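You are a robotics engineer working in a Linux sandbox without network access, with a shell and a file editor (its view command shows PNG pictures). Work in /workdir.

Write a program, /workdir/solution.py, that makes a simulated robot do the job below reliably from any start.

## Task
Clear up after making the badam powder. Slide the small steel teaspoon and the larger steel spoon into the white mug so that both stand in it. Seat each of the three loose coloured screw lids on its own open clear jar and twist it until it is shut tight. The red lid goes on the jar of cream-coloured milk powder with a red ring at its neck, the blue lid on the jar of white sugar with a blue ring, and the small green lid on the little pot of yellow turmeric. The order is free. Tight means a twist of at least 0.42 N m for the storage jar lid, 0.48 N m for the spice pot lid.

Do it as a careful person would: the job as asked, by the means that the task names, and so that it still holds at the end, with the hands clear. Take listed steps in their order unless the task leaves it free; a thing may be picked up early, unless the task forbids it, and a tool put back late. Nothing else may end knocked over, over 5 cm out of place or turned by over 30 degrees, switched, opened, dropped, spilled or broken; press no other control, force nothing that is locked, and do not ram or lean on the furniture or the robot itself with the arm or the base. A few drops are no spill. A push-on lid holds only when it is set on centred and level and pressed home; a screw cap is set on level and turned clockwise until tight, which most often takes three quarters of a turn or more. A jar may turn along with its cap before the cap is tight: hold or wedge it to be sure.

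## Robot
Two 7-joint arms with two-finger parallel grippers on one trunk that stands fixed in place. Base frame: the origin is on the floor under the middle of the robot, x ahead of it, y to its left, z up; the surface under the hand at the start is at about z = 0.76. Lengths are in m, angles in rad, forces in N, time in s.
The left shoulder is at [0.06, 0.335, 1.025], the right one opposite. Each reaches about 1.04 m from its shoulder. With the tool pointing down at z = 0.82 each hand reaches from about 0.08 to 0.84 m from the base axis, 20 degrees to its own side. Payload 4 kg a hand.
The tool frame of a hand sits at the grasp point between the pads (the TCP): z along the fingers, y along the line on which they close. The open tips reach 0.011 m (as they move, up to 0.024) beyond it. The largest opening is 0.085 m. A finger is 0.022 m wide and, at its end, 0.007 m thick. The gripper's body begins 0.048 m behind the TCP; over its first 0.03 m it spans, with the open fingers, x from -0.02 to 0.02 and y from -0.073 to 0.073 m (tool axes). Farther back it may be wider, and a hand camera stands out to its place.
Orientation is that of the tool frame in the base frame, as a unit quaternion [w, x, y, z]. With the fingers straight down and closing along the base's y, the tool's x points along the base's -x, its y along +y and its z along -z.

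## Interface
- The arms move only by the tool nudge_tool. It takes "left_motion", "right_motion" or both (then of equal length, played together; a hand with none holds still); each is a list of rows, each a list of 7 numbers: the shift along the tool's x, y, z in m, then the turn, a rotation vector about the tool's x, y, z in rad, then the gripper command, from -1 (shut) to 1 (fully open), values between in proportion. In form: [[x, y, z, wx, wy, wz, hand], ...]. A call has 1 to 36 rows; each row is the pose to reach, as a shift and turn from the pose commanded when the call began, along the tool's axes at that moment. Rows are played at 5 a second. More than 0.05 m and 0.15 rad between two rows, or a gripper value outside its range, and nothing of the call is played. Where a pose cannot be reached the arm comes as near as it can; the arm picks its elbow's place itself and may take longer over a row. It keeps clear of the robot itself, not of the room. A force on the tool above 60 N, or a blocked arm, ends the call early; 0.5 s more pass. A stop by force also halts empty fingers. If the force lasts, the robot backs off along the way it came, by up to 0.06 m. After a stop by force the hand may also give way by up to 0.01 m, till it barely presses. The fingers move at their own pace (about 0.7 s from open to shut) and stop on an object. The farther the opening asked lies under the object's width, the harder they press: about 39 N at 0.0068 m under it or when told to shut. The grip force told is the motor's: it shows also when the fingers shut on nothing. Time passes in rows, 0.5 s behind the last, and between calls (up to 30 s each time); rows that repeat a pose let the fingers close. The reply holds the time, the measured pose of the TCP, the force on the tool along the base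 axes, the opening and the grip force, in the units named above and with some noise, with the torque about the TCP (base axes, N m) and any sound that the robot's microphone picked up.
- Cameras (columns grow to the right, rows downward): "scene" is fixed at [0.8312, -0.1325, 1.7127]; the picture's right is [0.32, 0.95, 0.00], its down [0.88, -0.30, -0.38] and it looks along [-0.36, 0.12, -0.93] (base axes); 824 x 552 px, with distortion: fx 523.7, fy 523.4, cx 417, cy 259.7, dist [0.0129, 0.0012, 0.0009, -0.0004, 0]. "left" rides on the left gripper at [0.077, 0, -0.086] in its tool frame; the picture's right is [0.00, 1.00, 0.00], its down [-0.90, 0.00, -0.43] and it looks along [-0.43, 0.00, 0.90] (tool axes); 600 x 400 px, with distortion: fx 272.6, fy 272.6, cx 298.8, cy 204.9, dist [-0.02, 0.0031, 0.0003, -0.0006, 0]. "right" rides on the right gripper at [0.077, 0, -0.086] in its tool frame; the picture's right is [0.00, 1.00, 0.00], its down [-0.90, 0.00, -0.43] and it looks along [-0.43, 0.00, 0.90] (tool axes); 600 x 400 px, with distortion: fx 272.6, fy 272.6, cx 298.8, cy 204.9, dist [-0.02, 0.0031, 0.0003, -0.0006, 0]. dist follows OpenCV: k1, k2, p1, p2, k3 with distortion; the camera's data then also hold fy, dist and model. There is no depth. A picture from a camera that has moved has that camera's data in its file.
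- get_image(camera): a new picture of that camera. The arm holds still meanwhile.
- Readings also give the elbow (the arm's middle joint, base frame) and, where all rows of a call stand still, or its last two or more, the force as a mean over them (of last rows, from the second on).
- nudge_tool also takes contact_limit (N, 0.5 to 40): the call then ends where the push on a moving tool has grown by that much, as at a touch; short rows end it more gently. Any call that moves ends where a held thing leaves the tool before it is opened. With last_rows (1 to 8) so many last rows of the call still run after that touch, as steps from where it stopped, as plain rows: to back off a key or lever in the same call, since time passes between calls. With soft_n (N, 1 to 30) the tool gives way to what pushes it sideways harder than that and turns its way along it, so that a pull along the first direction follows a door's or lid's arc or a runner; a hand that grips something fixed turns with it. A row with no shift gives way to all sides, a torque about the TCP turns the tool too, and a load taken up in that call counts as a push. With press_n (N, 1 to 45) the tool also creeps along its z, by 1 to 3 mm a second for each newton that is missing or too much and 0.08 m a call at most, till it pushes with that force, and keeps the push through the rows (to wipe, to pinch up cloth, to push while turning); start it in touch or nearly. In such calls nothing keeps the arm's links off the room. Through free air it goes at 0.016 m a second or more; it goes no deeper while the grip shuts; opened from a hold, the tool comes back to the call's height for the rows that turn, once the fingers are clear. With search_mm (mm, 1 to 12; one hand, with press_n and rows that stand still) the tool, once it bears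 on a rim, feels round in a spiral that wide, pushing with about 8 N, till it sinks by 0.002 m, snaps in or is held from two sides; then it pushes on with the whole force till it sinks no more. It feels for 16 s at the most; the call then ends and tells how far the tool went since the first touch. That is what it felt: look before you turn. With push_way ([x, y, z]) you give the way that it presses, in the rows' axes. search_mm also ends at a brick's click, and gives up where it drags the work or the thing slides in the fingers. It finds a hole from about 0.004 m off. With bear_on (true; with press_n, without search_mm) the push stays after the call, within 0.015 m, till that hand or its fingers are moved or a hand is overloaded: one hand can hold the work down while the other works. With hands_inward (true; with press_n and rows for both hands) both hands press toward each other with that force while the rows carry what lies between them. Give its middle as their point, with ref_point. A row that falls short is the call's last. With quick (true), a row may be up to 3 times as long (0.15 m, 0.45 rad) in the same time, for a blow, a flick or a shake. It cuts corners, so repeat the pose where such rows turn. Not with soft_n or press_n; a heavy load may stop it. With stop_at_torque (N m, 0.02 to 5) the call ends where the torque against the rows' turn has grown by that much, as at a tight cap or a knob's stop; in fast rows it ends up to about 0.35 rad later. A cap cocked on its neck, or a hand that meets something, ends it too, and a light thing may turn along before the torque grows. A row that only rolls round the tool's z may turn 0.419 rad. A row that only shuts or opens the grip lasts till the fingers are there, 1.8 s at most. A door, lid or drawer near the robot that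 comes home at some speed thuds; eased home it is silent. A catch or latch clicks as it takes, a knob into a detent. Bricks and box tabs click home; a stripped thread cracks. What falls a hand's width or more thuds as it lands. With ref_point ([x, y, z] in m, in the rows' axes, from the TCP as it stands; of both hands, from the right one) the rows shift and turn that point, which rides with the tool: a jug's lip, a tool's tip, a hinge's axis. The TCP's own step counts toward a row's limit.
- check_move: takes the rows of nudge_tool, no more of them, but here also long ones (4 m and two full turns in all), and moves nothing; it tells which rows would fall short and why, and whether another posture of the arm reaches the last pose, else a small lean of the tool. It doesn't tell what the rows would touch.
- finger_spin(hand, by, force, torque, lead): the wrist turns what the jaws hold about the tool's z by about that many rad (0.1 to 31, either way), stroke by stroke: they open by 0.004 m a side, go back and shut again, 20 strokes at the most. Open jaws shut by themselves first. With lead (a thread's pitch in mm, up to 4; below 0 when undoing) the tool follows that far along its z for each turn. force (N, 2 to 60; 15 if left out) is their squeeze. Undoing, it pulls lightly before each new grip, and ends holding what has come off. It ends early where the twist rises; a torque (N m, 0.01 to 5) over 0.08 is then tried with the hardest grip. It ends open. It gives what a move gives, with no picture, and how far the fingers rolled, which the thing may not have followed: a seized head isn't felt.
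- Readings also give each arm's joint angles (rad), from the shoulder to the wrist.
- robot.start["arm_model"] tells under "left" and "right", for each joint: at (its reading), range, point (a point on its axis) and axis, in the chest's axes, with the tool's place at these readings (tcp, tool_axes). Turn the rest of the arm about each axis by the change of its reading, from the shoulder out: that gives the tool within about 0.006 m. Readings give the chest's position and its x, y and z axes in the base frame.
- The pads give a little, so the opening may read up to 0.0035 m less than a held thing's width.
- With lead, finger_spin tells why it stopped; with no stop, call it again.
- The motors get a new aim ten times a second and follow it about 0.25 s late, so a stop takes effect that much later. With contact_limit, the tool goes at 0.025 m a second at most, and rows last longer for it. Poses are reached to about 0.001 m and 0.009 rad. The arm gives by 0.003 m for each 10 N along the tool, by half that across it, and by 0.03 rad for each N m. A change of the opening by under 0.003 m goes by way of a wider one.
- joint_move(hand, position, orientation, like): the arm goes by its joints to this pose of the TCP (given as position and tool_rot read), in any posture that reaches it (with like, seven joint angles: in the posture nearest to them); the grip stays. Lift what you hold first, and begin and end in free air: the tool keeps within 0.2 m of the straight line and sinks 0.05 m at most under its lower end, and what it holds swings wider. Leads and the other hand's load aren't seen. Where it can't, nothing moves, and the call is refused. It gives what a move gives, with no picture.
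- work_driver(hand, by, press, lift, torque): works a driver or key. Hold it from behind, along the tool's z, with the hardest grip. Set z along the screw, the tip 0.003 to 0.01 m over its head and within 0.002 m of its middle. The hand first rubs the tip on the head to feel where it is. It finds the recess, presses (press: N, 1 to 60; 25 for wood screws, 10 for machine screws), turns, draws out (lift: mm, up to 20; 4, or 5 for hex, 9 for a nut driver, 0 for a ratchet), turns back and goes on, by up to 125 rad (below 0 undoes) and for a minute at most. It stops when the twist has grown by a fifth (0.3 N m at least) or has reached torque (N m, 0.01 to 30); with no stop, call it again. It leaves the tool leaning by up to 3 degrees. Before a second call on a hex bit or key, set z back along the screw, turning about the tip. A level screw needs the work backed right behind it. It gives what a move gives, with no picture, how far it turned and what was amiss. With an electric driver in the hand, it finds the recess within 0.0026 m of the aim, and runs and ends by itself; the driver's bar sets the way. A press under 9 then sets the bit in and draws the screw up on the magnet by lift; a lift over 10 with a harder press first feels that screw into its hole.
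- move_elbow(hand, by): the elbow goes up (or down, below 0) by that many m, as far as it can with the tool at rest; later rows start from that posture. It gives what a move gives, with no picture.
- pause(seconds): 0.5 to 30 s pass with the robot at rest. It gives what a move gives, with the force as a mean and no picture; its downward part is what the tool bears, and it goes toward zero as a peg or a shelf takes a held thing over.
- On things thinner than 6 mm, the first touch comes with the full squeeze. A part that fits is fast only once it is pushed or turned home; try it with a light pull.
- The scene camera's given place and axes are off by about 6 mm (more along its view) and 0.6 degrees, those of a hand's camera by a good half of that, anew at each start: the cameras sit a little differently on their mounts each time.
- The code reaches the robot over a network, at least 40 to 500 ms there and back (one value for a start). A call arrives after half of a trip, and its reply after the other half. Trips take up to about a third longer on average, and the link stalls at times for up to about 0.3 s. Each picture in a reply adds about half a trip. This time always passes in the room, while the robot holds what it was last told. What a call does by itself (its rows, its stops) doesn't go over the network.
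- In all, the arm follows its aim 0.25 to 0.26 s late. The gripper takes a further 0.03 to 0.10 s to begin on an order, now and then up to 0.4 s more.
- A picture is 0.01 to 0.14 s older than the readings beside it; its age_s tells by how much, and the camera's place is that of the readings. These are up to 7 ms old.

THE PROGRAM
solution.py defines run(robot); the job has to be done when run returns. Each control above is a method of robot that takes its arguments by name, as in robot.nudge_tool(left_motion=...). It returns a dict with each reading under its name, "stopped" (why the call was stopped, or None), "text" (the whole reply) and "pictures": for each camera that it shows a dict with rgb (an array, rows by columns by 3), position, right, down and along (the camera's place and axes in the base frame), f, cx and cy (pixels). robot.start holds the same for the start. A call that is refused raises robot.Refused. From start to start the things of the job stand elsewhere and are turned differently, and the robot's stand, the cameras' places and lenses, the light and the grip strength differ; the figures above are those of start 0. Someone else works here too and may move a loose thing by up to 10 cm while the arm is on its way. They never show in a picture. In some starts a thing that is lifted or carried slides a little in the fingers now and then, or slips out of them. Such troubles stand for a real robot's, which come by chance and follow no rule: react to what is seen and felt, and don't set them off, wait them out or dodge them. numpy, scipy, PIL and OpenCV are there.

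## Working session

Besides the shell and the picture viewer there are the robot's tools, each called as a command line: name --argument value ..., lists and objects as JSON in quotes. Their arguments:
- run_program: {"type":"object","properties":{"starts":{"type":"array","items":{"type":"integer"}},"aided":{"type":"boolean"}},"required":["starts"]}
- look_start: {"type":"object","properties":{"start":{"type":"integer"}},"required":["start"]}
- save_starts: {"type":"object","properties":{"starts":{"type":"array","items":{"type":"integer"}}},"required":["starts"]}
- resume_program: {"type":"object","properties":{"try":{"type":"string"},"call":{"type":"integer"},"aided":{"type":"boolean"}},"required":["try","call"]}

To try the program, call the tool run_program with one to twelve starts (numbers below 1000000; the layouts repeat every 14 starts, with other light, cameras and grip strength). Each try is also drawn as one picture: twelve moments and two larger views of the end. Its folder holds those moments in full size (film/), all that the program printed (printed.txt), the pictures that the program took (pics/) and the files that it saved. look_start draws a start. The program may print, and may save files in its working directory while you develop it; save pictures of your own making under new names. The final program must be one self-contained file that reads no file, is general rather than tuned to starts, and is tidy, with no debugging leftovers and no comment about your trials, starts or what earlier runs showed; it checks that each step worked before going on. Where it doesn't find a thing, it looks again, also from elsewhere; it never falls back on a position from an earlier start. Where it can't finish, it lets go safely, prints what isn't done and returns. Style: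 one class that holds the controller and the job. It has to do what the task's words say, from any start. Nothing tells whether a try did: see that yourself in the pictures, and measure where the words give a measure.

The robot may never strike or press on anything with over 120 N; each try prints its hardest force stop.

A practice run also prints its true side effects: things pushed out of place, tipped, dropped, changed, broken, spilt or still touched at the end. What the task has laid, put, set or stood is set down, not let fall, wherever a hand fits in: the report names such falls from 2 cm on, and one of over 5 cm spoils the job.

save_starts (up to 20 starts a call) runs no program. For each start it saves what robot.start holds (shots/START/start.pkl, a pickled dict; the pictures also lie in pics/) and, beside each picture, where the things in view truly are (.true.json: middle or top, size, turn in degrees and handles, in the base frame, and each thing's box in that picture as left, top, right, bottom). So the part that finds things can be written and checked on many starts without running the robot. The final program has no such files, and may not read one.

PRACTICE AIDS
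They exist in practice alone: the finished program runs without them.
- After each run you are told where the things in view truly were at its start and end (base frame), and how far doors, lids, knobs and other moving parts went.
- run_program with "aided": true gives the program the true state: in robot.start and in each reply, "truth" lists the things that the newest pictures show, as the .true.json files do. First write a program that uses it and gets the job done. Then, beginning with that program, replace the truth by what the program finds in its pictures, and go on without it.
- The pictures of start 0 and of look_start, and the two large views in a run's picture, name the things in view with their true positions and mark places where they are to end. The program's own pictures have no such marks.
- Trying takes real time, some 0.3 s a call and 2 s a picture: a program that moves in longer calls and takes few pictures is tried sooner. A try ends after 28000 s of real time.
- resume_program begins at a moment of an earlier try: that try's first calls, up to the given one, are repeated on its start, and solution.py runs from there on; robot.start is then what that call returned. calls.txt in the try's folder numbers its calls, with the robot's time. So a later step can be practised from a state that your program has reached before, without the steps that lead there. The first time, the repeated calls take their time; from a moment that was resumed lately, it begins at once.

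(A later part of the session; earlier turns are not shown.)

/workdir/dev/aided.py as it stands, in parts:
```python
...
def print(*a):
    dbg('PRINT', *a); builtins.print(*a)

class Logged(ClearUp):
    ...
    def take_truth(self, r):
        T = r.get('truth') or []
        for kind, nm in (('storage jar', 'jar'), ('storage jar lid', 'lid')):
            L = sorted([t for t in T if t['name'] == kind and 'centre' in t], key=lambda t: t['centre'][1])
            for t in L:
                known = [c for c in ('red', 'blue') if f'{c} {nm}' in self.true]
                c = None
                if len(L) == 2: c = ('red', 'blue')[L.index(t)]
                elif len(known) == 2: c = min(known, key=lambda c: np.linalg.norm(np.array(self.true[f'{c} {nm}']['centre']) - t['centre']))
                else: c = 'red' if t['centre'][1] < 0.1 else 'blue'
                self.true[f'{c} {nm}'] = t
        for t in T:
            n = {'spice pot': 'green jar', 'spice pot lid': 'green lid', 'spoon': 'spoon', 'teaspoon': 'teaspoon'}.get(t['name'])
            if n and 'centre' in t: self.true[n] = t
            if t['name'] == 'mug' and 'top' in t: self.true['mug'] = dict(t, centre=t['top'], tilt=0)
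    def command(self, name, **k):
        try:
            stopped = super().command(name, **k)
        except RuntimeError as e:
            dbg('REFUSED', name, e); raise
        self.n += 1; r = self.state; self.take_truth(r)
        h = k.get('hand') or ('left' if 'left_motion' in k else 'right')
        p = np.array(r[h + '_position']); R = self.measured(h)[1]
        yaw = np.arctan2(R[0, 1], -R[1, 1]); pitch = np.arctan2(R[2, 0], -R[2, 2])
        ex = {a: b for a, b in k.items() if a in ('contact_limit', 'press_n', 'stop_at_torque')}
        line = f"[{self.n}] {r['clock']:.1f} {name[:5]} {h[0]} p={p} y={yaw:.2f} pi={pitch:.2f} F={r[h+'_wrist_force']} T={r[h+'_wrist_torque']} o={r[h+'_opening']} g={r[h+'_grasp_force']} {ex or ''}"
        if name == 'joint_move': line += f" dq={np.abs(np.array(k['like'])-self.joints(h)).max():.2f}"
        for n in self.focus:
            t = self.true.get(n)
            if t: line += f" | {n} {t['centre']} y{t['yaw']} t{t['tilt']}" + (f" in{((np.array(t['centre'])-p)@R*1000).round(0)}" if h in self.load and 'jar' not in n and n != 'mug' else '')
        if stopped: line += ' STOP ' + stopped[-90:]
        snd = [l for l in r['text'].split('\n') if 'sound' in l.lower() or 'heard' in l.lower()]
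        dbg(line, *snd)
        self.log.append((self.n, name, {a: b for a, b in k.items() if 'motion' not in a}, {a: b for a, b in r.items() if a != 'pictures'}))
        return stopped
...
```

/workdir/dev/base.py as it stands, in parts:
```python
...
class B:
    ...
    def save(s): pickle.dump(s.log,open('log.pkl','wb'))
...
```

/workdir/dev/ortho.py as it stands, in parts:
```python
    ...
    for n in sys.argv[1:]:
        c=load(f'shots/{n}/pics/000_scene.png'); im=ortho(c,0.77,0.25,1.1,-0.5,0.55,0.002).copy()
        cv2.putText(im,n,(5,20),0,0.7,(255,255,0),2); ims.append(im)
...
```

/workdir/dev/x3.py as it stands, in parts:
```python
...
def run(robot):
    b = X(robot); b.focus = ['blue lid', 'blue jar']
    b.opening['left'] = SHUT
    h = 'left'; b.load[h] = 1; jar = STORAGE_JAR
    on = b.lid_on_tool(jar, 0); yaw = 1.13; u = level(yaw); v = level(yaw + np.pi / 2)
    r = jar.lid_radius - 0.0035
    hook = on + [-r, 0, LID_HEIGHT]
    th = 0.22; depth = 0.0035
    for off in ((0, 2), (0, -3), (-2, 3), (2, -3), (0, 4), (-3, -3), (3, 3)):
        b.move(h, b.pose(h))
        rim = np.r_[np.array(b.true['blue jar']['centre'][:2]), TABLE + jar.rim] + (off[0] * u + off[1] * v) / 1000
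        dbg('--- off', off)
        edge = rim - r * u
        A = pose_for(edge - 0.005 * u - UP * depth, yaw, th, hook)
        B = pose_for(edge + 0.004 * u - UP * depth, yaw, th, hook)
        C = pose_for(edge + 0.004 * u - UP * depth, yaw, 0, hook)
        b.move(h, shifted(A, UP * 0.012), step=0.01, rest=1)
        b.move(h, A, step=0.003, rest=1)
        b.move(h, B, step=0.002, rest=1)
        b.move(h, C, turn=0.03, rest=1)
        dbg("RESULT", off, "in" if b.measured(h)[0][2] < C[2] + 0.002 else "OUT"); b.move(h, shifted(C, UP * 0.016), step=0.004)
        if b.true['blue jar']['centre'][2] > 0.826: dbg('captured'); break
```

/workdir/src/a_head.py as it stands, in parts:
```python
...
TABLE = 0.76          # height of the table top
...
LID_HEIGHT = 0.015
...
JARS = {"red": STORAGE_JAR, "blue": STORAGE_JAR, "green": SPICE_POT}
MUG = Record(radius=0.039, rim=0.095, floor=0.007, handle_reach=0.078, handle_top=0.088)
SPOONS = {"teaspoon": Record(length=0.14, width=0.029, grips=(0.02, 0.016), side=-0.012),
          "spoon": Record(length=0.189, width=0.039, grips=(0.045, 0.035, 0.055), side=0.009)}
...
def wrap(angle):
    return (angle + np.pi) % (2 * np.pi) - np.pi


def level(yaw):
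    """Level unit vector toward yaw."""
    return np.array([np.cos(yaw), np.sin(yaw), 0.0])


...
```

View /tmp/m.png

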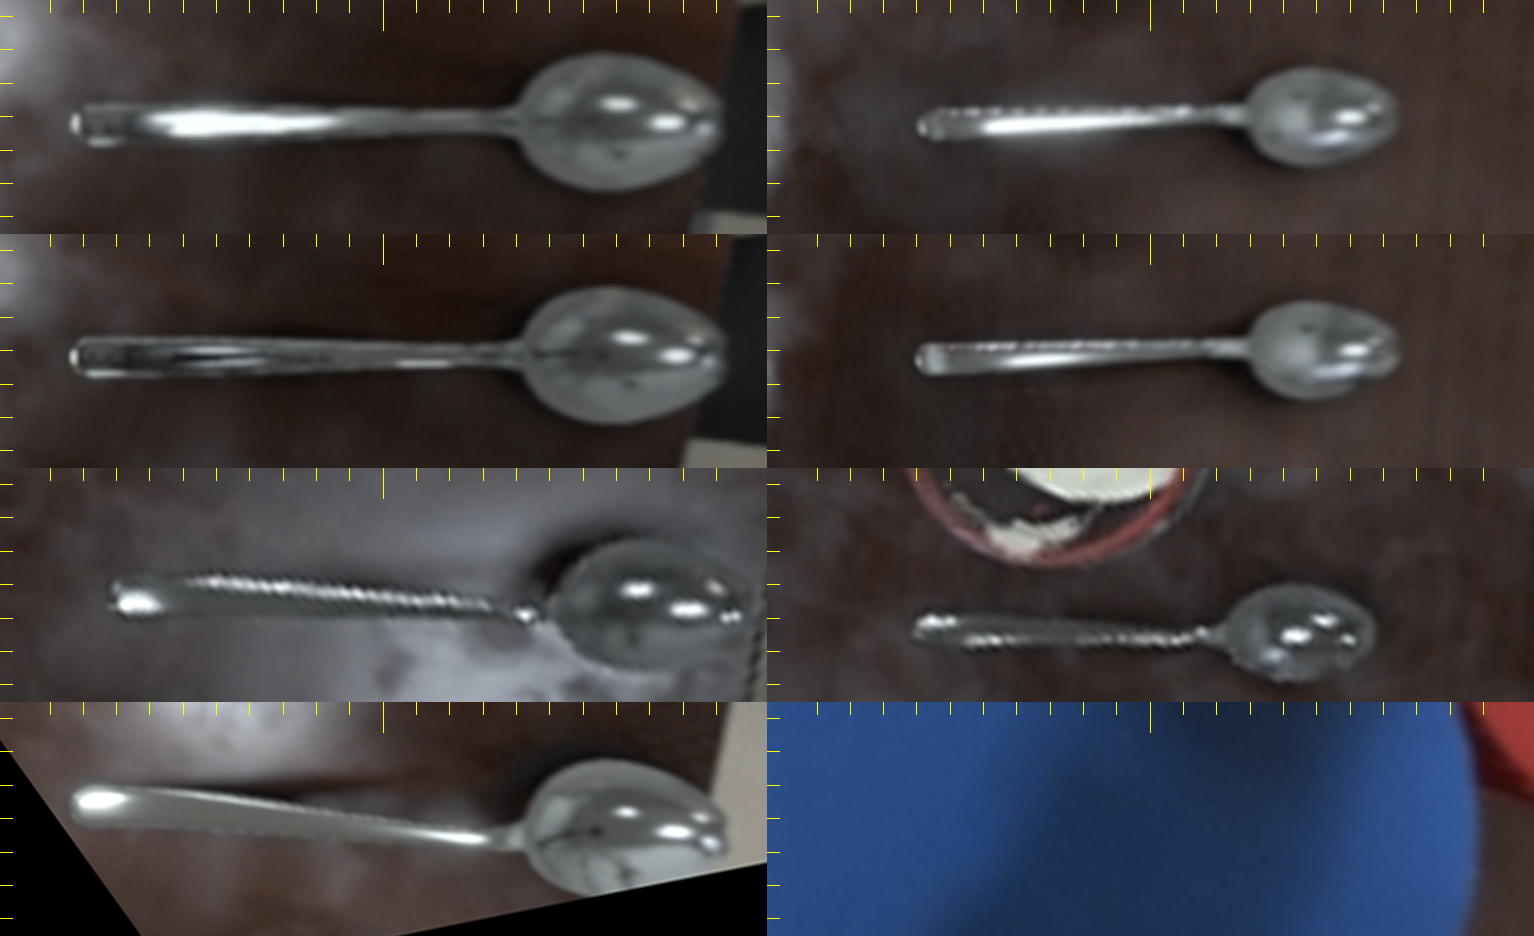

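```bash
cd /workdir; cat > src/a_vision.py <<'E'

def project(view, points):
    """Column and row at which a view shows points; far outside the picture for those behind it."""
    x, y, z = np.moveaxis((points - view.position) @ view.axes, -1, 0)
    x, y = np.clip([x, y] / np.maximum(z, 1e-6), -2, 2)
    k1, k2, p1, p2, k3 = view.dist
    r2 = x * x + y * y
    stretch = 1 + r2 * (k1 + r2 * (k2 + r2 * k3))
    return (view.f * (x * stretch + 2 * p1 * x * y + p2 * (r2 + 2 * x * x)) + view.cx,
            view.fy * (y * stretch + 2 * p2 * x * y + p1 * (r2 + 2 * y * y)) + view.cy)


def colours_at(view, points):
    """Colours that a view shows at a grid of points; NaN outside the picture."""
    columns, rows = np.float32(project(view, points))
    return cv2.remap(view.rgb, columns, rows, cv2.INTER_LINEAR, borderValue=(np.nan,) * 3)


def remounted(view, error):
    """The view of a camera that sits shifted and turned by error, six numbers in its own axes."""
    return Record(**{**vars(view), "position": view.position + view.axes @ error[:3],
                     "axes": view.axes @ Rotation.from_rotvec(error[3:]).as_matrix()})


def tint(rgb, colour):
    """How strongly pixels show a colour, whatever white glare lies on them."""
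    r, g, b = np.moveaxis(rgb, -1, 0)
    if colour == "red":
        return r - g - 0.7 * np.abs(g - b)
    if colour == "blue":
        return b - r + 0.3 * (g - r)
    if colour == "green":
        return 2 * g - r - b - np.abs(r - b) / 2
    return np.minimum(np.minimum(r, g), b)


def flatten(view, middle, height, reach, cell):
    """A map of the plane at a height round a point, rows along x, and the place of its first cell."""
    steps = np.arange(-reach, reach + cell / 2, cell)
    grid = np.stack(np.meshgrid(middle[0] + steps, middle[1] + steps, [TABLE + height], indexing="ij"), -1)[:, :, 0]
    return colours_at(view, grid), grid[0, 0, :2]


def slid(image, by):
    """An image with each cell taken from a fraction of cells farther on."""
    return cv2.warpAffine(image, np.float32([[1, 0, -by[1]], [0, 1, -by[0]]]), image.shape[1::-1],
                          borderValue=(np.nan,) * 3)


def pile(maps, offsets):
    """Mean of maps, each taken from a whole number of cells farther on."""
    total = np.zeros_like(maps[0])
    rows, columns = total.shape
    for image, (i, j) in zip(maps, np.rint(offsets).astype(int)):
        total[max(0, -i):rows - max(0, i), max(0, -j):columns - max(0, j)] += \
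            image[max(0, i):rows + min(0, i), max(0, j):columns + min(0, j)]
    return total / len(maps)


def peak(score, origin, cell):
    """The highest score in a map and its place."""
    index = np.unravel_index(np.argmax(score), score.shape)
    return score[index], origin + cell * np.array(index)


def match_circle(view, circle, middle, reach):
    """Score from 0 to 1 and place of the best match for a coloured disc or ring within reach of a point."""
    cell, gap = 0.002, 2.2
    rgb, origin = flatten(view, middle, circle.height, reach + circle.radius + 0.008, cell)
    strength = ndimage.gaussian_filter(tint(rgb, circle.colour), 0.6)
    normals = [level(angle)[:2] for angle in np.arange(36) * np.pi / 18]
    answers = []
    for normal in normals:
        inside, outside = slid(strength, -gap * normal), slid(strength, gap * normal)
        if circle.kind == "disc":
            answer = np.minimum(inside - outside, inside - 10) / 40
        elif circle.kind == "ring":
            answer = np.minimum(strength - np.maximum(inside, outside), strength + 3) / 16
        else:
            answer = np.minimum(strength - (inside + outside) / 2, 2 * (strength - inside) + 4) / 14
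        answers.append(np.nan_to_num(np.clip(answer, -0.3, 1)))
    return peak(pile(answers, np.array(normals) * circle.radius / cell), origin, cell)


def spoon_outline(length):
    """Points and outward directions on a spoon's handle and on its bowl, which lies toward x."""
    handle = [(x, side * (0.0225 - 0.016 * x), side * np.pi / 2) for x in np.linspace(-0.47, 0.16, 12) for side in (-1, 1)]
    handle += [(-0.497, 0.0, np.pi)] * 2
    bowl = [(0.345 + 0.158 * np.cos(a), 0.104 * np.sin(a), np.arctan2(0.158 * np.sin(a), 0.104 * np.cos(a)))
            for a in np.linspace(-2.75, 2.75, 20)]
    return [np.array(part) * [length, length, 1] for part in (handle, bowl)]


def match_spoon(view, length, middle, reach, cell, yaws):
    """Score from 0 to 1, and x, y and yaw, of the best match for a spoon within reach of a point."""
    rgb, origin = flatten(view, middle, 0.055 * length, reach + 0.55 * length, cell)
    rgb = ndimage.gaussian_filter(rgb, (0.7, 0.7, 0))
    light = np.log(rgb.sum(2) + 60)
    warmth = ndimage.gaussian_filter((rgb[..., 0] - rgb[..., 1]) / (rgb[..., 0] + rgb[..., 1] + 30), 0.001 / cell)
    down, across = np.gradient(light, cell)
    steep, facing = np.hypot(down, across), np.arctan2(across, down)
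    answers = []
    for angle in np.arange(24) * np.pi / 12:
        step = level(angle)[:2] * 0.002 / cell
        edge = np.minimum(steep / 45, 1) * (np.cos(facing - angle) ** 6 - 0.2)
        steel = np.clip((slid(warmth, step) - slid(warmth, -step)) / 0.05, -1, 1)
        answers.append(np.nan_to_num(np.float32(0.85 * edge + 0.32 * steel)))
    best = (0.0, None)
    for yaw in yaws:
        turn = np.array([level(yaw)[:2], level(yaw + np.pi / 2)[:2]])
        handle, bowl = [pile([answers[i] for i in np.rint((part[:, 2] + yaw) * 12 / np.pi).astype(int) % 24],
                             part[:, :2] @ turn / cell) for part in spoon_outline(length)]
        score, place = peak(np.sqrt(np.maximum(handle, 0) * np.maximum(bowl, 0)), origin, cell)
        if score >= best[0]:
            best = score, np.r_[place, wrap(yaw)]
    return best
E
cat > dev/vis.py <<'E'
import sys, json, pickle, time
exec(open('/workdir/src/a_head.py').read()); exec(open('/workdir/src/a_vision.py').read())
from PIL import Image
np.set_printoptions(precision=4, suppress=True, linewidth=200)
def load(f):
    c = json.load(open(f.replace('.png', '.json')))
    return Record(rgb=np.float32(Image.open(f).convert('RGB')), position=np.array(c['position']), axes=np.array([c['right'], c['down'], c['along']]).T, f=c['f'], fy=c['fy'], cx=c['cx'], cy=c['cy'], dist=c['dist'])
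def truth(n):
    out = {}; T = []
    for cam in ('scene', 'left', 'right'):
        T += json.load(open(f'/workdir/shots/{n}/pics/000_{cam}.true.json'))['things']
    for t in T:
        nm = {'spice pot': 'green jar', 'spice pot lid': 'green lid', 'spoon': 'spoon', 'teaspoon': 'teaspoon'}.get(t['name'])
        if t['name'] == 'storage jar': nm = 'red jar' if t['centre'][1] < 0.1 else 'blue jar'
        if t['name'] == 'storage jar lid': nm = 'red lid' if t['centre'][1] < 0.1 else 'blue lid'
        if nm and 'centre' in t: out[nm] = np.r_[t['centre'][:2], np.radians(t['yaw'])]
        if t['name'] == 'mug' and 'top' in t: out['mug'] = np.r_[t['top'][:2], 0]
    return out
def circle(name):
    if name == 'mug': return Record(kind='rim', colour='white', radius=0.0372, height=MUG.rim)
    c, k = name.split(); j = JARS[c]
    return Record(kind='disc', colour=c, radius=j.lid_radius, height=LID_HEIGHT) if k == 'lid' else Record(kind='ring', colour=c, radius=j.ring_radius, height=j.ring)
E
cat > /tmp/t1.py <<'E'
exec(open('/workdir/dev/vis.py').read())
import builtins
_peak=peak
last={}
def peak(score, origin, cell):
    last['all']=last.get('all',[])+[(score,origin,cell)]
    return _peak(score,origin,cell)
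def second(p,d=0.04):
    S=np.max([s for s,_,_ in last['all']],0); _,o,c=last['all'][0]
    I,J=np.indices(S.shape); S[np.hypot(o[0]+I*c-p[0],o[1]+J*c-p[1])<d]=0
    return _peak(S,o,c)
for n in range(20):
    v=load(f'shots/{n}/pics/000_scene.png'); T=truth(n); o=f'{n:2d}'; t0=time.time()
    for name in sys.argv[1:]:
        name=name.replace('_',' '); last.clear()
        if name in SPOONS: s,p=match_spoon(v,SPOONS[name].length,(0.65,0.05),0.45,0.002,np.arange(90)*np.pi/45)
        else: s,p=match_circle(v,circle(name),(0.65,0.05),0.5)
        t=T.get(name,np.full(3,np.nan)); e=np.linalg.norm(p[:2]-t[:2]); s2,p2=second(t if t[0]==t[0] else p)
        o+=f' | {name} {s:.2f} e{e*1000:4.0f} 2nd {s2:.2f}'+(f' a{np.degrees(wrap(p[2]-t[2])):4.0f} {p2.round(2)}' if name in SPOONS else '')
    print(o,f'{time.time()-t0:.1f}s')
E
python3 /tmp/t1.py red_lid blue_lid green_lid red_jar blue_jar green_jar mug
```

```text
 0 | red lid 1.00 e  15 2nd 0.13 | blue lid 1.00 e  15 2nd 0.17 | green lid 1.00 e  15 2nd 0.23 | red jar 0.70 e  13 2nd 0.06 | blue jar 0.93 e  13 2nd 0.07 | green jar 0.95 e  15 2nd 0.02 | mug 0.97 e  13 2nd 0.46 2.0s
 1 | red lid 1.00 e  10 2nd 0.32 | blue lid 1.00 e   6 2nd 0.25 | green lid 1.00 e  10 2nd 0.09 | red jar 0.83 e   8 2nd 0.08 | blue jar 1.00 e   5 2nd 0.07 | green jar 0.92 e   8 2nd 0.01 | mug 1.00 e   7 2nd 0.46 2.0s
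 2 | red lid 0.79 e  12 2nd 0.05 | blue lid 1.00 e  14 2nd 0.23 | green lid 1.00 e  12 2nd 0.25 | red jar 0.76 e  13 2nd 0.05 | blue jar 0.85 e  12 2nd 0.12 | green jar 0.98 e  13 2nd 0.09 | mug 1.00 e  13 2nd 0.67 1.6s
 3 | red lid 0.63 e   4 2nd 0.20 | blue lid 1.00 e   4 2nd 0.01 | green lid 1.00 e   9 2nd 0.10 | red jar 0.84 e   6 2nd 0.07 | blue jar 0.82 e   5 2nd 0.04 | green jar 0.77 e   6 2nd 0.01 | mug 0.97 e   7 2nd 0.64 1.7s
 4 | red lid 1.00 e  13 2nd 0.11 | blue lid 1.00 e  13 2nd 0.14 | green lid 1.00 e  11 2nd 0.07 | red jar 0.72 e   9 2nd 0.05 | blue jar 0.91 e  13 2nd 0.07 | green jar 0.83 e   9 2nd 0.02 | mug 0.97 e  14 2nd 0.56 1.5s
 5 | red lid 1.00 e   5 2nd 0.10 | blue lid 1.00 e   9 2nd 0.00 | green lid 1.00 e   3 2nd 0.10 | red jar 0.80 e   6 2nd 0.07 | blue jar 0.78 e   8 2nd 0.00 | green jar 0.87 e   5 2nd 0.03 | mug 0.92 e   6 2nd 0.67 1.8s
 6 | red lid 0.67 e  14 2nd 0.08 | blue lid 0.97 e  11 2nd 0.17 | green lid 1.00 e  16 2nd 0.15 | red jar 0.95 e  13 2nd 0.03 | blue jar 0.92 e  11 2nd 0.20 | green jar 0.98 e  13 2nd 0.02 | mug 1.00 e  16 2nd 0.48 1.6s
 7 | red lid 1.00 e   5 2nd 0.04 | blue lid 1.00 e  10 2nd 0.13 | green lid 1.00 e   7 2nd 0.16 | red jar 0.84 e   9 2nd 0.07 | blue jar 0.90 e   9 2nd 0.05 | green jar 1.00 e   8 2nd 0.09 | mug 0.99 e  12 2nd 0.34 1.8s
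 8 | red lid 1.00 e   7 2nd 0.15 | blue lid 1.00 e   6 2nd 0.16 | green lid 1.00 e   7 2nd 0.05 | red jar 0.83 e   5 2nd 0.07 | blue jar 0.98 e   5 2nd 0.01 | green jar 0.96 e   5 2nd 0.02 | mug 0.88 e   3 2nd 0.45 1.4s
 9 | red lid 1.00 e  10 2nd 0.11 | blue lid 1.00 e  11 2nd 0.18 | green lid 1.00 e  11 2nd 0.05 | red jar 0.93 e  13 2nd 0.05 | blue jar 0.92 e  13 2nd 0.11 | green jar 0.87 e  15 2nd 0.03 | mug 0.86 e  14 2nd 0.36 1.3s
10 | red lid 1.00 e  15 2nd 0.17 | blue lid 1.00 e  15 2nd 0.10 | green lid 1.00 e  17 2nd 0.12 | red jar 0.96 e  13 2nd 0.08 | blue jar 0.94 e  13 2nd 0.09 | green jar 0.99 e  16 2nd 0.02 | mug 0.96 e  13 2nd 0.55 1.2s
11 | red lid 1.00 e   3 2nd 0.13 | blue lid 0.73 e   6 2nd 0.02 | green lid 1.00 e   5 2nd 0.00 | red jar 0.88 e   4 2nd 0.08 | blue jar 1.00 e   6 2nd 0.01 | green jar 0.98 e   4 2nd 0.02 | mug 0.94 e   4 2nd 0.45 1.2s
12 | red lid 1.00 e  23 2nd 0.22 | blue lid 1.00 e  24 2nd 0.39 | green lid 0.99 e  19 2nd 0.20 | red jar 0.95 e  17 2nd 0.08 | blue jar 0.99 e  18 2nd 0.12 | green jar 1.00 e  18 2nd 0.02 | mug 0.92 e  17 2nd 0.56 1.3s
13 | red lid 1.00 e  14 2nd 0.12 | blue lid 1.00 e   7 2nd 0.00 | green lid 1.00 e  13 2nd 0.18 | red jar 0.73 e  11 2nd 0.06 | blue jar 0.68 e   9 2nd 0.00 | green jar 0.87 e  13 2nd 0.05 | mug 1.00 e  12 2nd 0.76 1.3s
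14 | red lid 1.00 e  23 2nd 0.22 | blue lid 1.00 e  22 2nd 0.13 | green lid 1.00 e  23 2nd 0.04 | red jar 0.91 e  20 2nd 0.08 | blue jar 0.92 e  18 2nd 0.07 | green jar 0.97 e  22 2nd 0.03 | mug 1.00 e  19 2nd 0.46 1.2s
15 | red lid 1.00 e   5 2nd 0.19 | blue lid 1.00 e  16 2nd 0.17 | green lid 1.00 e   1 2nd 0.20 | red jar 0.74 e   6 2nd 0.07 | blue jar 0.76 e  10 2nd 0.02 | green jar 1.00 e   3 2nd 0.09 | mug 1.00 e  10 2nd 0.46 1.5s
16 | red lid 0.04 e 634 2nd 0.04 | blue lid 0.87 e  18 2nd 0.06 | green lid 0.28 e  11 2nd 0.14 | red jar 0.87 e  13 2nd 0.07 | blue jar 0.69 e  13 2nd 0.01 | green jar 0.97 e  12 2nd 0.17 | mug 0.96 e  14 2nd 0.65 1.4s
17 | red lid 1.00 e   9 2nd 0.11 | blue lid 1.00 e   6 2nd 0.19 | green lid 1.00 e  11 2nd 0.13 | red jar 0.91 e   8 2nd 0.06 | blue jar 0.96 e   6 2nd 0.03 | green jar 0.93 e  10 2nd 0.03 | mug 0.95 e   7 2nd 0.46 1.5s
18 | red lid 1.00 e   7 2nd 0.11 | blue lid 1.00 e   7 2nd 0.15 | green lid 1.00 e   6 2nd 0.25 | red jar 0.95 e   5 2nd 0.08 | blue jar 0.95 e   5 2nd 0.07 | green jar 0.93 e   4 2nd 0.03 | mug 1.00 e   4 2nd 0.68 1.4s
19 | red lid 1.00 e   3 2nd 0.08 | blue lid 1.00 e   3 2nd 0.09 | green lid 1.00 e   3 2nd 0.13 | red jar 0.88 e   5 2nd 0.07 | blue jar 0.92 e   5 2nd 0.02 | green jar 0.95 e   5 2nd 0.10 | mug 0.93 e   5 2nd 0.67 1.4s
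```

```bash
cd /workdir; python3 /tmp/t1.py spoon teaspoon
```

```text
 0 | spoon 0.47 e  16 2nd 0.45 a  -0 [ 0.57 -0.01] | teaspoon 0.72 e  16 2nd 0.43 a   1 [0.97 0.4 ] 5.1s
 1 | spoon 0.69 e   6 2nd 0.46 a   1 [ 0.47 -0.06] | teaspoon 0.84 e   8 2nd 0.50 a   1 [0.48 0.31] 3.9s
 2 | spoon 0.64 e  15 2nd 0.41 a   1 [0.91 0.31] | teaspoon 0.47 e  15 2nd 0.46 a   2 [0.41 0.1 ] 4.6s
 3 | spoon 0.75 e   3 2nd 0.41 a  -1 [1.   0.52] | teaspoon 0.57 e 167 2nd 0.57 a  47 [0.36 0.34] 4.4s
 4 | spoon 0.84 e  12 2nd 0.48 a   0 [0.49 0.05] | teaspoon 0.80 e  11 2nd 0.59 a   3 [0.53 0.16] 4.4s
 5 | spoon 0.55 e   6 2nd 0.45 a   0 [0.46 0.04] | teaspoon 0.80 e   8 2nd 0.41 a  -1 [0.35 0.05] 4.2s
 6 | spoon 0.58 e   9 2nd 0.47 a   3 [ 0.42 -0.01] | teaspoon 0.71 e  11 2nd 0.53 a   3 [0.38 0.28] 3.6s
 7 | spoon 0.74 e   7 2nd 0.45 a   4 [0.47 0.07] | teaspoon 0.82 e   7 2nd 0.57 a   2 [0.52 0.21] 3.4s
 8 | spoon 0.51 e   7 2nd 0.51 a   1 [0.43 0.21] | teaspoon 0.78 e   7 2nd 0.40 a  -1 [0.4  0.03] 3.7s
 9 | spoon 0.68 e  12 2nd 0.37 a   1 [0.48 0.43] | teaspoon 0.43 e 143 2nd 0.43 a  59 [0.54 0.13] 5.4s
10 | spoon 0.74 e  15 2nd 0.40 a   2 [0.4  0.13] | teaspoon 0.67 e  15 2nd 0.53 a  -0 [0.48 0.14] 3.9s
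11 | spoon 0.57 e   3 2nd 0.40 a   0 [0.32 0.22] | teaspoon 0.49 e 644 2nd 0.49 a 153 [ 0.93 -0.38] 3.7s
12 | spoon 0.78 e  22 2nd 0.45 a  -2 [0.53 0.05] | teaspoon 0.86 e  21 2nd 0.54 a   3 [0.52 0.18] 5.3s
13 | spoon 0.46 e   7 2nd 0.39 a  -0 [ 0.41 -0.01] | teaspoon 0.75 e  11 2nd 0.43 a  -1 [0.43 0.14] 7.4s
14 | spoon 0.79 e  20 2nd 0.44 a  -0 [ 0.58 -0.02] | teaspoon 0.77 e  20 2nd 0.57 a   0 [0.46 0.1 ] 7.0s
15 | spoon 0.75 e  14 2nd 0.42 a   1 [ 0.48 -0.07] | teaspoon 0.77 e   6 2nd 0.55 a   1 [0.48 0.28] 3.7s
16 | spoon 0.48 e  11 2nd 0.40 a   1 [0.92 0.28] | teaspoon 0.65 e  12 2nd 0.45 a   2 [0.44 0.07] 3.6s
17 | spoon 0.44 e  13 2nd 0.42 a   3 [0.38 0.19] | teaspoon 0.67 e  10 2nd 0.45 a  -1 [ 0.9  -0.38] 4.3s
18 | spoon 0.83 e   6 2nd 0.45 a   0 [0.48 0.04] | teaspoon 0.86 e   6 2nd 0.56 a   3 [0.52 0.14] 5.0s
19 | spoon 0.67 e   6 2nd 0.40 a   0 [0.62 0.18] | teaspoon 0.71 e   6 2nd 0.52 a  -1 [0.5  0.18] 4.5s
```

```bash
cd /workdir; cat > /tmp/s.py <<'E'
exec(open('/workdir/dev/vis.py').read())
ims=[]
for n in range(20):
    v=load(f'shots/{n}/pics/000_scene.png'); T=truth(n)
    off=np.mean([match_circle(v,circle(k),T[k],0.04)[1]-T[k][:2] for k in ('red jar','blue jar')],0)
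    row=[]
    for name in ('spoon','teaspoon'):
        x,y,a=T[name]; S,U=np.meshgrid(np.arange(-0.12,0.12,0.00065),np.arange(0.04,-0.04,-0.00065))
        P=np.r_[np.array([x,y])+off,0.768]+S[...,None]*level(a)+U[...,None]*level(a+np.pi/2)
        im=np.uint8(np.nan_to_num(colours_at(v,P))).copy(); cv2.putText(im,str(n),(3,15),0,0.5,(255,255,0),1); row.append(im)
    ims.append(np.hstack(row))
Image.fromarray(np.hstack([np.vstack(ims[:10]),np.vstack(ims[10:])])).save('/tmp/m.png')
E
python3 /tmp/s.py
```

```text
(no output)
```

View /tmp/m.png

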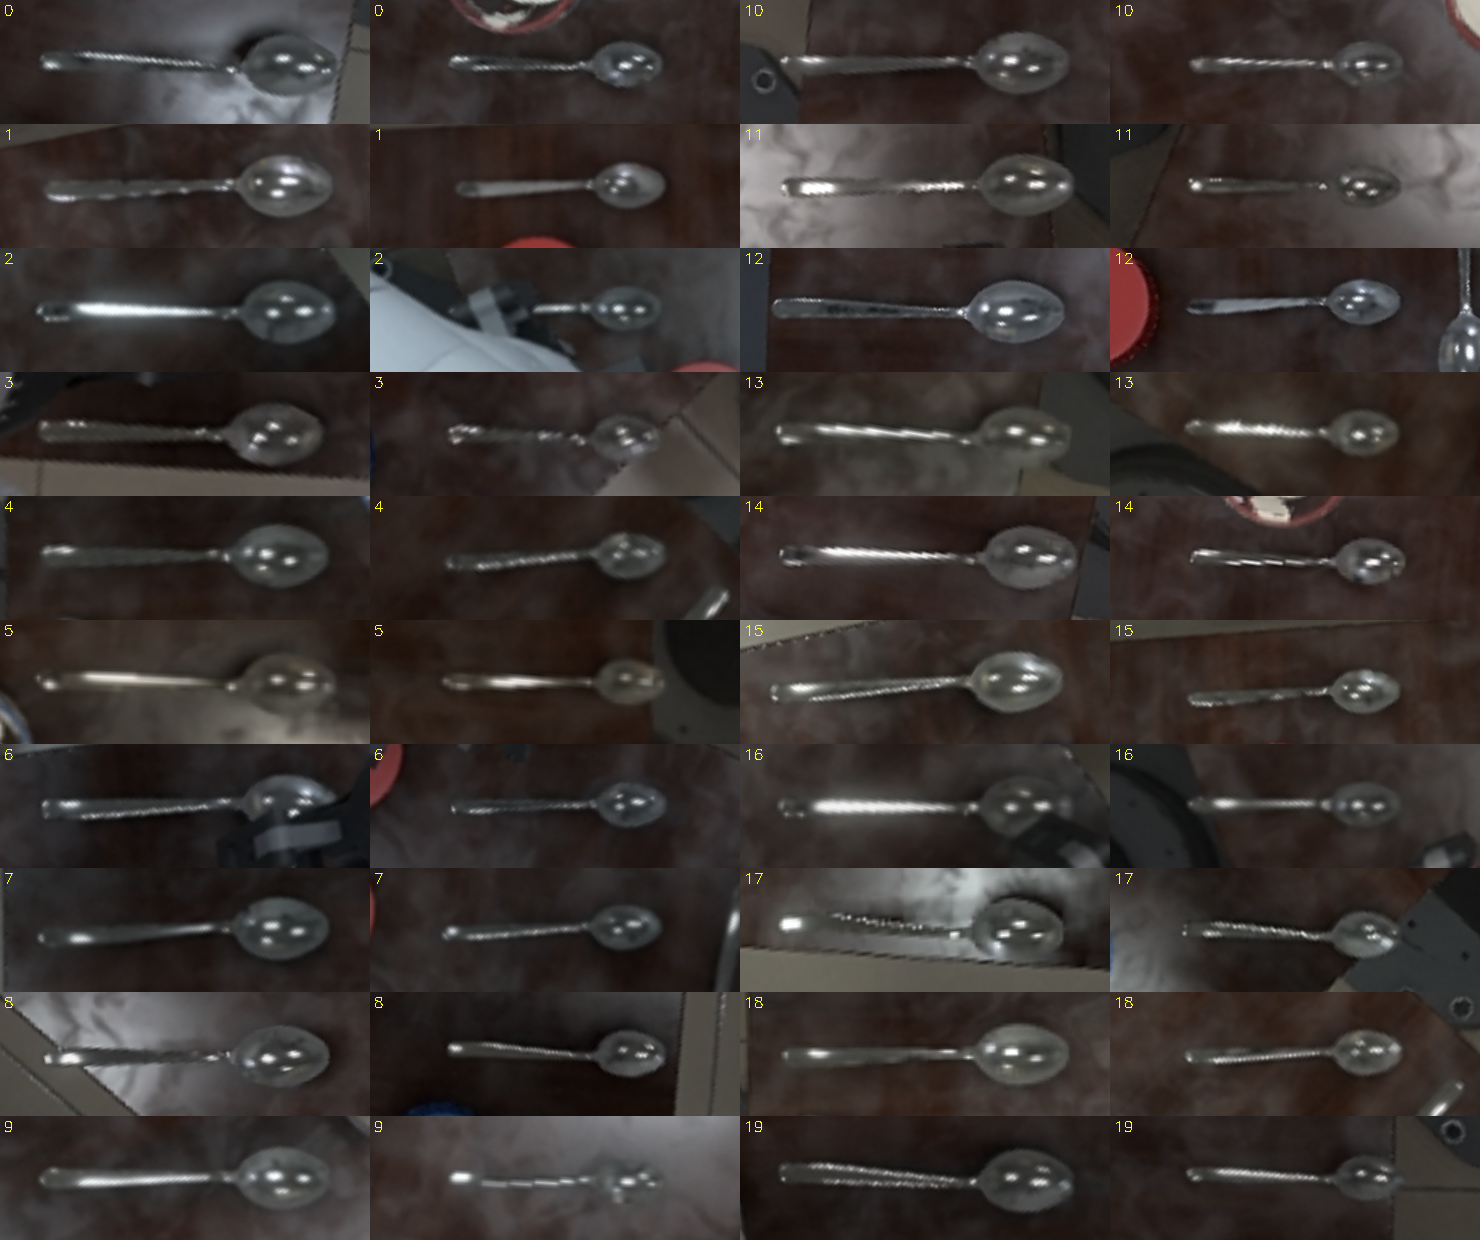

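```bash
cd /workdir; cat > /tmp/t2.py <<'E'
exec(open('/workdir/dev/vis.py').read())
def parts(L):
    H,B=spoon_outline(L); H=H[:-2]
    def grow(P,d): return P[:,:2]+d*np.c_[np.cos(P[:,2]),np.sin(P[:,2])]
    xs=np.linspace(-0.48,0.17,12)*L
    return dict(H=H,B=B,Hin=np.c_[xs,0*xs],Hend=np.array([[-0.485*L,0],[-0.46*L,0]]),Bin=np.array([[x*L,y*L] for x in(0.27,0.34,0.41,0.47) for y in (-0.03,0.03)]),Hout=grow(H,0.008),Bout=grow(B,0.008),
      Eout=np.array([[-0.5*L-d,y] for d in (0.008,0.014,0.02) for y in (-0.002,0.002)]))
def maps(view,length,middle,reach,cell):
    rgb, origin = flatten(view, middle, 0.055 * length, reach + 0.55 * length, cell)
    rgb = ndimage.gaussian_filter(rgb, (0.6, 0.6, 0))
    light = np.log(rgb.sum(2) + 90)
    warmth = ndimage.gaussian_filter((rgb[..., 0] - rgb[..., 1]) / (rgb[..., 0] + rgb[..., 1] + 30), 0.001 / cell)
    down, across = np.gradient(light, cell)
    steep, facing = np.hypot(down, across), np.arctan2(across, down)
    busy=ndimage.gaussian_filter(steep,0.0015/cell); busy=np.float32(np.nan_to_num(busy/(busy+25),nan=0.4))
    E=[];S=[]
    for angle in np.arange(24) * np.pi / 12:
        step = level(angle)[:2] * 0.002 / cell
        E.append(np.float32(np.nan_to_num(steep/(steep+20) * (np.cos(facing - angle) ** 6 - 0.3))))
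        S.append(np.nan_to_num(np.clip((slid(warmth, step) - slid(warmth, -step)) / 0.05, -1, 1)))
    return E,S,busy,origin
def feats(M,P,yaw,cell):
    E,S,busy,_=M; turn = np.array([level(yaw)[:2], level(yaw + np.pi / 2)[:2]]); F=[]
    for k in 'HB':
        idx=np.rint((P[k][:,2]+yaw)*12/np.pi).astype(int)%24
        for A in (E,S): F.append(pile([A[i] for i in idx],P[k][:,:2]@turn/cell))
    for k in ('Hin','Hend','Bin','Hout','Bout','Eout'): F.append(pile([busy]*len(P[k]),P[k]@turn/cell))
    return np.stack(F,-1)
w=np.array(eval(sys.argv[1])) if len(sys.argv)>1 else np.array([1,.3,1,.3,.5,.2,.5,-.5,-.5,-.2])
X=[];Y=[];tags=[]
for n in range(20):
  T=truth(n)
  for cam in ('scene','left','right'):
    v=load(f'shots/{n}/pics/000_{cam}.png')
    off=np.mean([match_circle(v,circle(k),T[k],0.04)[1]-T[k][:2] for k in ('red jar','blue jar')],0) if cam=='scene' else 0
    for name in ('spoon','teaspoon'):
        L=SPOONS[name].length; P=parts(L); cell=0.002
        M=maps(v,L,(0.62,0.1) if cam=='scene' else v.position[:2],0.33 if cam=='scene' else 0.2,cell); o=M[3]
        best=None
        for yaw in np.arange(90)*np.pi/45:
            F=feats(M,P,yaw,cell); s=F@w
            if best is None: best=s; BF=F; BA=0*s
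            else: m=s>best; best[m]=s[m]; BF[m]=F[m]; BA[m]=yaw
        I,J=np.indices(best.shape); d=np.hypot(o[0]+I*cell-(T[name][:2]+off)[0],o[1]+J*cell-(T[name][:2]+off)[1])
        u,r=project(v,np.array([np.r_[T[name][:2]+s*L/2*level(T[name][2])[:2],0.77] for s in(-1,1)]))
        vis=cam=='scene' or (u.min()>5 and u.max()<595 and r.min()>5 and r.max()<250)
        m=(d<0.009)&(abs(wrap(BA-T[name][2]))<0.15); sp=np.nan
        if m.any() and vis:
            i=np.unravel_index(np.where(m,best,-9).argmax(),best.shape); X.append(BF[i]);Y.append(1);sp=best[i]; tags.append((n,cam,name))
        mx=(best==ndimage.maximum_filter(best,7))&(d>0.035)
        ids=np.argsort(-best[mx])[:15]
        for f,a,b in zip(BF[mx][ids],I[mx][ids],J[mx][ids]): X.append(f);Y.append(0); tags.append((n,cam,name,(o+cell*np.array([a,b])).round(2)))
X=np.array(X,float);Y=np.array(Y); pickle.dump((X,Y,tags),open('/tmp/sp.pkl','wb'))
E
time python3 /tmp/t2.py; cat > /tmp/t3.py <<'E'
import pickle,numpy as np
from scipy.optimize import minimize
np.set_printoptions(precision=2, suppress=True, linewidth=200)
X,Y,tags=pickle.load(open('/tmp/sp.pkl','rb'))
def loss(p):
    z=X@p[:-1]+p[-1]; return (np.logaddexp(0,-z)*Y*8+np.logaddexp(0,z)*(1-Y)).sum()+0.03*(p[:-1]**2).sum()
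p=minimize(loss,np.zeros(X.shape[1]+1)).x; print(p, Y.sum()); print(X[Y==1].mean(0)); print(X[Y==0].mean(0))
z=X@p[:-1]+p[-1]
for i in np.argsort(np.where(Y==1,z,99))[:12]: print('pos',round(z[i],1),tags[i],X[i])
for i in np.argsort(np.where(Y==0,-z,99))[:12]: print('neg',round(z[i],1),tags[i],X[i])
E
python3 /tmp/t3.py
```

```text
[ 12.93   1.94  26.69  -0.24  -0.62   6.81   2.63  -1.15 -12.34  -5.28 -10.46] 101
[0.38 0.51 0.42 0.58 0.7  0.69 0.66 0.36 0.37 0.33]
[0.29 0.3  0.09 0.14 0.66 0.63 0.52 0.3  0.31 0.42]
pos -4.2 (15, 'left', 'teaspoon') [0.12 0.22 0.3  0.58 0.25 0.   0.68 0.1  0.43 0.  ]
pos -2.9 (7, 'right', 'spoon') [0.25 0.21 0.12 0.32 0.55 0.72 0.68 0.26 0.22 0.47]
pos -2.2 (4, 'right', 'spoon') [0.16 0.11 0.24 0.35 0.59 0.72 0.32 0.26 0.2  0.54]
pos -0.9 (17, 'scene', 'spoon') [0.23 0.05 0.36 0.17 0.66 0.65 0.67 0.51 0.56 0.3 ]
pos -0.2 (9, 'scene', 'teaspoon') [0.37 0.19 0.16 0.19 0.73 0.8  0.65 0.36 0.28 0.38]
pos -0.1 (10, 'left', 'spoon') [0.31 0.26 0.26 0.3  0.65 0.8  0.63 0.42 0.41 0.44]
pos -0.0 (11, 'right', 'spoon') [0.15 0.07 0.31 0.33 0.58 0.68 0.66 0.48 0.26 0.41]
pos 0.0 (18, 'right', 'spoon') [0.17 0.2  0.26 0.39 0.64 0.8  0.52 0.29 0.2  0.49]
pos 0.3 (9, 'right', 'teaspoon') [0.16 0.18 0.48 0.79 0.24 0.   0.7  0.15 0.46 0.  ]
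pos 0.6 (2, 'right', 'spoon') [0.36 0.36 0.23 0.16 0.61 0.58 0.27 0.4  0.25 0.2 ]
pos 1.0 (0, 'scene', 'spoon') [0.29 0.29 0.33 0.17 0.7  0.84 0.66 0.43 0.52 0.32]
pos 1.1 (14, 'right', 'spoon') [0.15 0.43 0.43 0.65 0.65 0.47 0.72 0.39 0.43 0.26]
neg 2.4 (11, 'scene', 'spoon', array([0.28, 0.12])) [0.12 0.01 0.38 0.5  0.39 0.7  0.63 0.26 0.37 0.  ]
neg 2.2 (7, 'scene', 'spoon', array([0.63, 0.22])) [0.02 0.07 0.47 0.64 0.57 0.84 0.7  0.46 0.41 0.32]
neg 2.0 (14, 'scene', 'spoon', array([0.35, 0.07])) [0.05 0.03 0.45 0.68 0.38 0.69 0.65 0.33 0.39 0.23]
neg 1.1 (16, 'right', 'teaspoon', array([ 0.47, -0.1 ])) [0.08 0.03 0.52 0.73 0.37 0.44 0.7  0.39 0.44 0.4 ]
neg 1.1 (13, 'scene', 'teaspoon', array([ 0.48, -0.09])) [ 0.05 -0.08  0.42  0.78  0.49  0.84  0.69  0.34  0.35  0.49]
neg 1.0 (10, 'left', 'teaspoon', array([0.61, 0.02])) [0.03 0.05 0.46 0.74 0.44 0.65 0.68 0.38 0.35 0.46]
neg 0.9 (18, 'scene', 'spoon', array([0.63, 0.15])) [ 0.04 -0.07  0.43  0.56  0.59  0.66  0.71  0.42  0.37  0.26]
neg 0.8 (13, 'left', 'spoon', array([ 0.42, -0.01])) [0.35 0.56 0.2  0.41 0.67 0.52 0.71 0.29 0.24 0.21]
neg 0.8 (12, 'left', 'teaspoon', array([0.41, 0.39])) [0.36 0.18 0.29 0.35 0.65 0.6  0.49 0.43 0.48 0.  ]
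neg 0.6 (15, 'scene', 'teaspoon', array([0.48, 0.28])) [0.4  0.39 0.31 0.34 0.81 0.79 0.72 0.45 0.52 0.55]
neg 0.6 (4, 'scene', 'teaspoon', array([0.22, 0.38])) [ 0.42 -0.06  0.06  0.03  0.83  0.85  0.6   0.03  0.11  0.25]
neg 0.5 (6, 'right', 'teaspoon', array([0.38, 0.11])) [0.03 0.03 0.41 0.78 0.43 0.47 0.7  0.33 0.38 0.  ]
real	4m38.466s
user	4m38.400s
sys	0m1.451s
```

```bash
cd /workdir; python3 - <<'E'
import re
s=open('src/a_vision.py').read()
i=s.index('def spoon_outline')
s=s[:i]+'''def spoon_pattern(length):
    """For a spoon's handle and for its bowl, which lies toward x: the outline as points with outward
    directions, the points where steel glints, and the points just outside where the table is calm."""
    sides = np.array([(x, side * (0.0225 - 0.016 * x), side * np.pi / 2)
                      for x in np.linspace(-0.47, 0.16, 12) for side in (-1, 1)])
    bowl = np.array([(0.345 + 0.158 * np.cos(a), 0.104 * np.sin(a), np.arctan2(0.158 * np.sin(a), 0.104 * np.cos(a)))
                     for a in np.linspace(-2.75, 2.75, 20)])
    sides, bowl = sides * [length, length, 1], bowl * [length, length, 1]
    end = np.array([(-0.485, 0.0), (-0.46, 0.0)]) * length
    beyond = np.array([(-length / 2 - gap, 0.0) for gap in (0.008, 0.014, 0.02)])
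    hollow = np.array([(0.28, 0.0), (0.35, 0.0), (0.43, 0.0)]) * length
    around = bowl[::2, :2] + 0.008 * np.c_[np.cos(bowl[::2, 2]), np.sin(bowl[::2, 2])]
    return (sides, end, beyond), (bowl, hollow, around)


def match_spoon(view, length, middle, reach, cell, yaws, taken=()):
    """Score, and x, y and yaw, of the best match for a spoon within reach of a point but off the places taken."""
    rgb, origin = flatten(view, middle, 0.055 * length, reach + 0.5 * length + 0.025, cell)
    rgb = ndimage.gaussian_filter(rgb, (0.6, 0.6, 0))
    warmth = ndimage.gaussian_filter((rgb[..., 0] - rgb[..., 1]) / (rgb[..., 0] + rgb[..., 1] + 30), 0.001 / cell)
    down, across = np.gradient(np.log(rgb.sum(2) + 90), cell)
    steep, facing = np.hypot(down, across), np.arctan2(across, down)
    busy = ndimage.gaussian_filter(steep, 0.0015 / cell)
    busy = np.nan_to_num(np.float32(busy / (busy + 25)), nan=0.5)
    answers = []
    for angle in np.arange(24) * np.pi / 12:
        step = level(angle)[:2] * 0.002 / cell
        edge = steep / (steep + 20) * (np.cos(facing - angle) ** 6 - 0.3)
        steel = np.clip((slid(warmth, step) - slid(warmth, -step)) / 0.05, -1, 1)
        answers.append(np.nan_to_num(np.float32(edge + 0.1 * steel)))
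    places = origin + cell * np.moveaxis(np.indices(busy.shape), 0, -1)
    free = np.abs(places - middle[:2]).max(2) <= reach
    for place in taken:
        free &= np.linalg.norm(places - place[:2], axis=2) > 0.04
    best = (0.0, None)
    for yaw in yaws:
        turn = np.array([level(yaw)[:2], level(yaw + np.pi / 2)[:2]]) / cell
        product = free
        for outline, glints, calm in spoon_pattern(length):
            edges = [answers[i] for i in np.rint((outline[:, 2] + yaw) * 12 / np.pi).astype(int) % 24]
            product = product * np.maximum(0, pile(edges, outline[:, :2] @ turn)
                                           + 0.3 * pile([busy] * len(glints), glints @ turn)
                                           - 0.4 * pile([busy] * len(calm), calm @ turn))
        score, place = peak(np.sqrt(product), origin, cell)
        if score >= best[0]:
            best = score, np.r_[place, wrap(yaw)]
    return best
'''
open('src/a_vision.py','w').write(s)
E
cat > /tmp/t4.py <<'E'
exec(open('/workdir/dev/vis.py').read())
Y=np.arange(90)*np.pi/45
for n in map(int,sys.argv[1:]):
    v=load(f'shots/{n}/pics/000_scene.png'); T=truth(n); o=f'{n:2d}'; t0=time.time()
    for name in SPOONS:
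        s,p=match_spoon(v,SPOONS[name].length,np.array((0.6,0.1)),0.36,0.002,Y); t=T[name]
        s2,p2=match_spoon(v,SPOONS[name].length,np.array((0.6,0.1)),0.36,0.002,Y,[T['spoon'],T['teaspoon']])
        other='spoon' if name=='teaspoon' else 'teaspoon'
        s3,p3=match_spoon(v,SPOONS[name].length,T[other],0.05,0.002,Y)
        o+=f' | {name} {s:.2f} e{np.linalg.norm(p[:2]-t[:2])*1000:4.0f} a{np.degrees(wrap(p[2]-t[2])):4.0f} clutter {s2:.2f} {p2[:2].round(2)} on other {s3:.2f}'
    print(o,f'{time.time()-t0:.1f}s',flush=True)
E
export OMP_NUM_THREADS=1; (python3 /tmp/t4.py 0 1 2 3 4 5 6 7 8 9 > /tmp/o1 &  python3 /tmp/t4.py 10 11 12 13 14 15 16 17 18 19 > /tmp/o2; wait); cat /tmp/o1 /tmp/o2
```

```text
 0 | teaspoon 0.55 e  16 a   1 clutter 0.28 [0.44 0.12] on other 0.27 | spoon 0.42 e  16 a  -0 clutter 0.28 [0.33 0.33] on other 0.33 7.8s
 1 | teaspoon 0.65 e   6 a   1 clutter 0.35 [0.88 0.2 ] on other 0.36 | spoon 0.51 e   7 a   1 clutter 0.28 [0.44 0.07] on other 0.37 6.6s
 2 | teaspoon 0.36 e  17 a   2 clutter 0.34 [0.28 0.  ] on other 0.34 | spoon 0.56 e  14 a   1 clutter 0.33 [0.39 0.11] on other 0.25 7.9s
 3 | teaspoon 0.42 e   1 a  -1 clutter 0.32 [ 0.33 -0.26] on other 0.37 | spoon 0.52 e   2 a  -1 clutter 0.33 [0.36 0.24] on other 0.26 8.0s
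 4 | teaspoon 0.63 e  11 a   3 clutter 0.27 [0.29 0.15] on other 0.38 | spoon 0.63 e  13 a   0 clutter 0.26 [ 0.58 -0.  ] on other 0.35 8.1s
 5 | teaspoon 0.60 e   6 a  -1 clutter 0.36 [0.35 0.05] on other 0.34 | spoon 0.44 e   7 a   0 clutter 0.30 [ 0.9 -0.2] on other 0.36 8.0s
 6 | teaspoon 0.60 e  11 a   3 clutter 0.33 [ 0.34 -0.22] on other 0.38 | spoon 0.45 e   9 a   3 clutter 0.29 [ 0.37 -0.18] on other 0.33 6.6s
 7 | teaspoon 0.68 e   7 a   2 clutter 0.27 [0.42 0.18] on other 0.36 | spoon 0.55 e   7 a   4 clutter 0.30 [0.62 0.22] on other 0.38 6.7s
 8 | teaspoon 0.69 e   7 a  -1 clutter 0.27 [0.37 0.37] on other 0.28 | spoon 0.46 e   7 a   1 clutter 0.26 [0.33 0.31] on other 0.37 7.1s
 9 | teaspoon 0.38 e  12 a   3 clutter 0.26 [0.39 0.27] on other 0.34 | spoon 0.58 e  13 a   1 clutter 0.28 [0.46 0.35] on other 0.22 7.0s
10 | teaspoon 0.57 e  15 a  -0 clutter 0.30 [0.41 0.13] on other 0.34 | spoon 0.56 e  15 a   2 clutter 0.30 [ 0.38 -0.19] on other 0.28 7.9s
11 | teaspoon 0.43 e   4 a   1 clutter 0.29 [0.3  0.14] on other 0.29 | spoon 0.58 e   4 a   0 clutter 0.34 [0.32 0.23] on other 0.23 6.7s
12 | teaspoon 0.64 e  21 a   3 clutter 0.33 [0.48 0.17] on other 0.38 | spoon 0.61 e  25 a  -2 clutter 0.27 [ 0.41 -0.24] on other 0.38 6.9s
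13 | teaspoon 0.63 e  11 a  -1 clutter 0.32 [0.93 0.38] on other 0.36 | spoon 0.44 e   9 a  -0 clutter 0.31 [0.29 0.31] on other 0.35 9.1s
14 | teaspoon 0.56 e  21 a   0 clutter 0.36 [0.45 0.09] on other 0.42 | spoon 0.65 e  19 a  -0 clutter 0.33 [0.35 0.07] on other 0.35 7.9s
15 | teaspoon 0.57 e   6 a   5 clutter 0.30 [0.24 0.38] on other 0.38 | spoon 0.61 e  13 a   1 clutter 0.29 [ 0.36 -0.12] on other 0.30 7.8s
16 | teaspoon 0.52 e  12 a  -2 clutter 0.28 [ 0.42 -0.15] on other 0.35 | spoon 0.44 e  13 a   1 clutter 0.25 [ 0.5  -0.23] on other 0.33 7.5s
17 | teaspoon 0.58 e  10 a  -1 clutter 0.30 [0.35 0.42] on other 0.30 | spoon 0.36 e  12 a  -1 clutter 0.29 [ 0.32 -0.17] on other 0.34 6.7s
18 | teaspoon 0.70 e   6 a   3 clutter 0.30 [ 0.95 -0.23] on other 0.33 | spoon 0.60 e   6 a   0 clutter 0.33 [0.63 0.15] on other 0.36 7.9s
19 | teaspoon 0.60 e   6 a  -1 clutter 0.30 [0.55 0.18] on other 0.36 | spoon 0.57 e   5 a   0 clutter 0.30 [0.62 0.17] on other 0.33 7.2s
```

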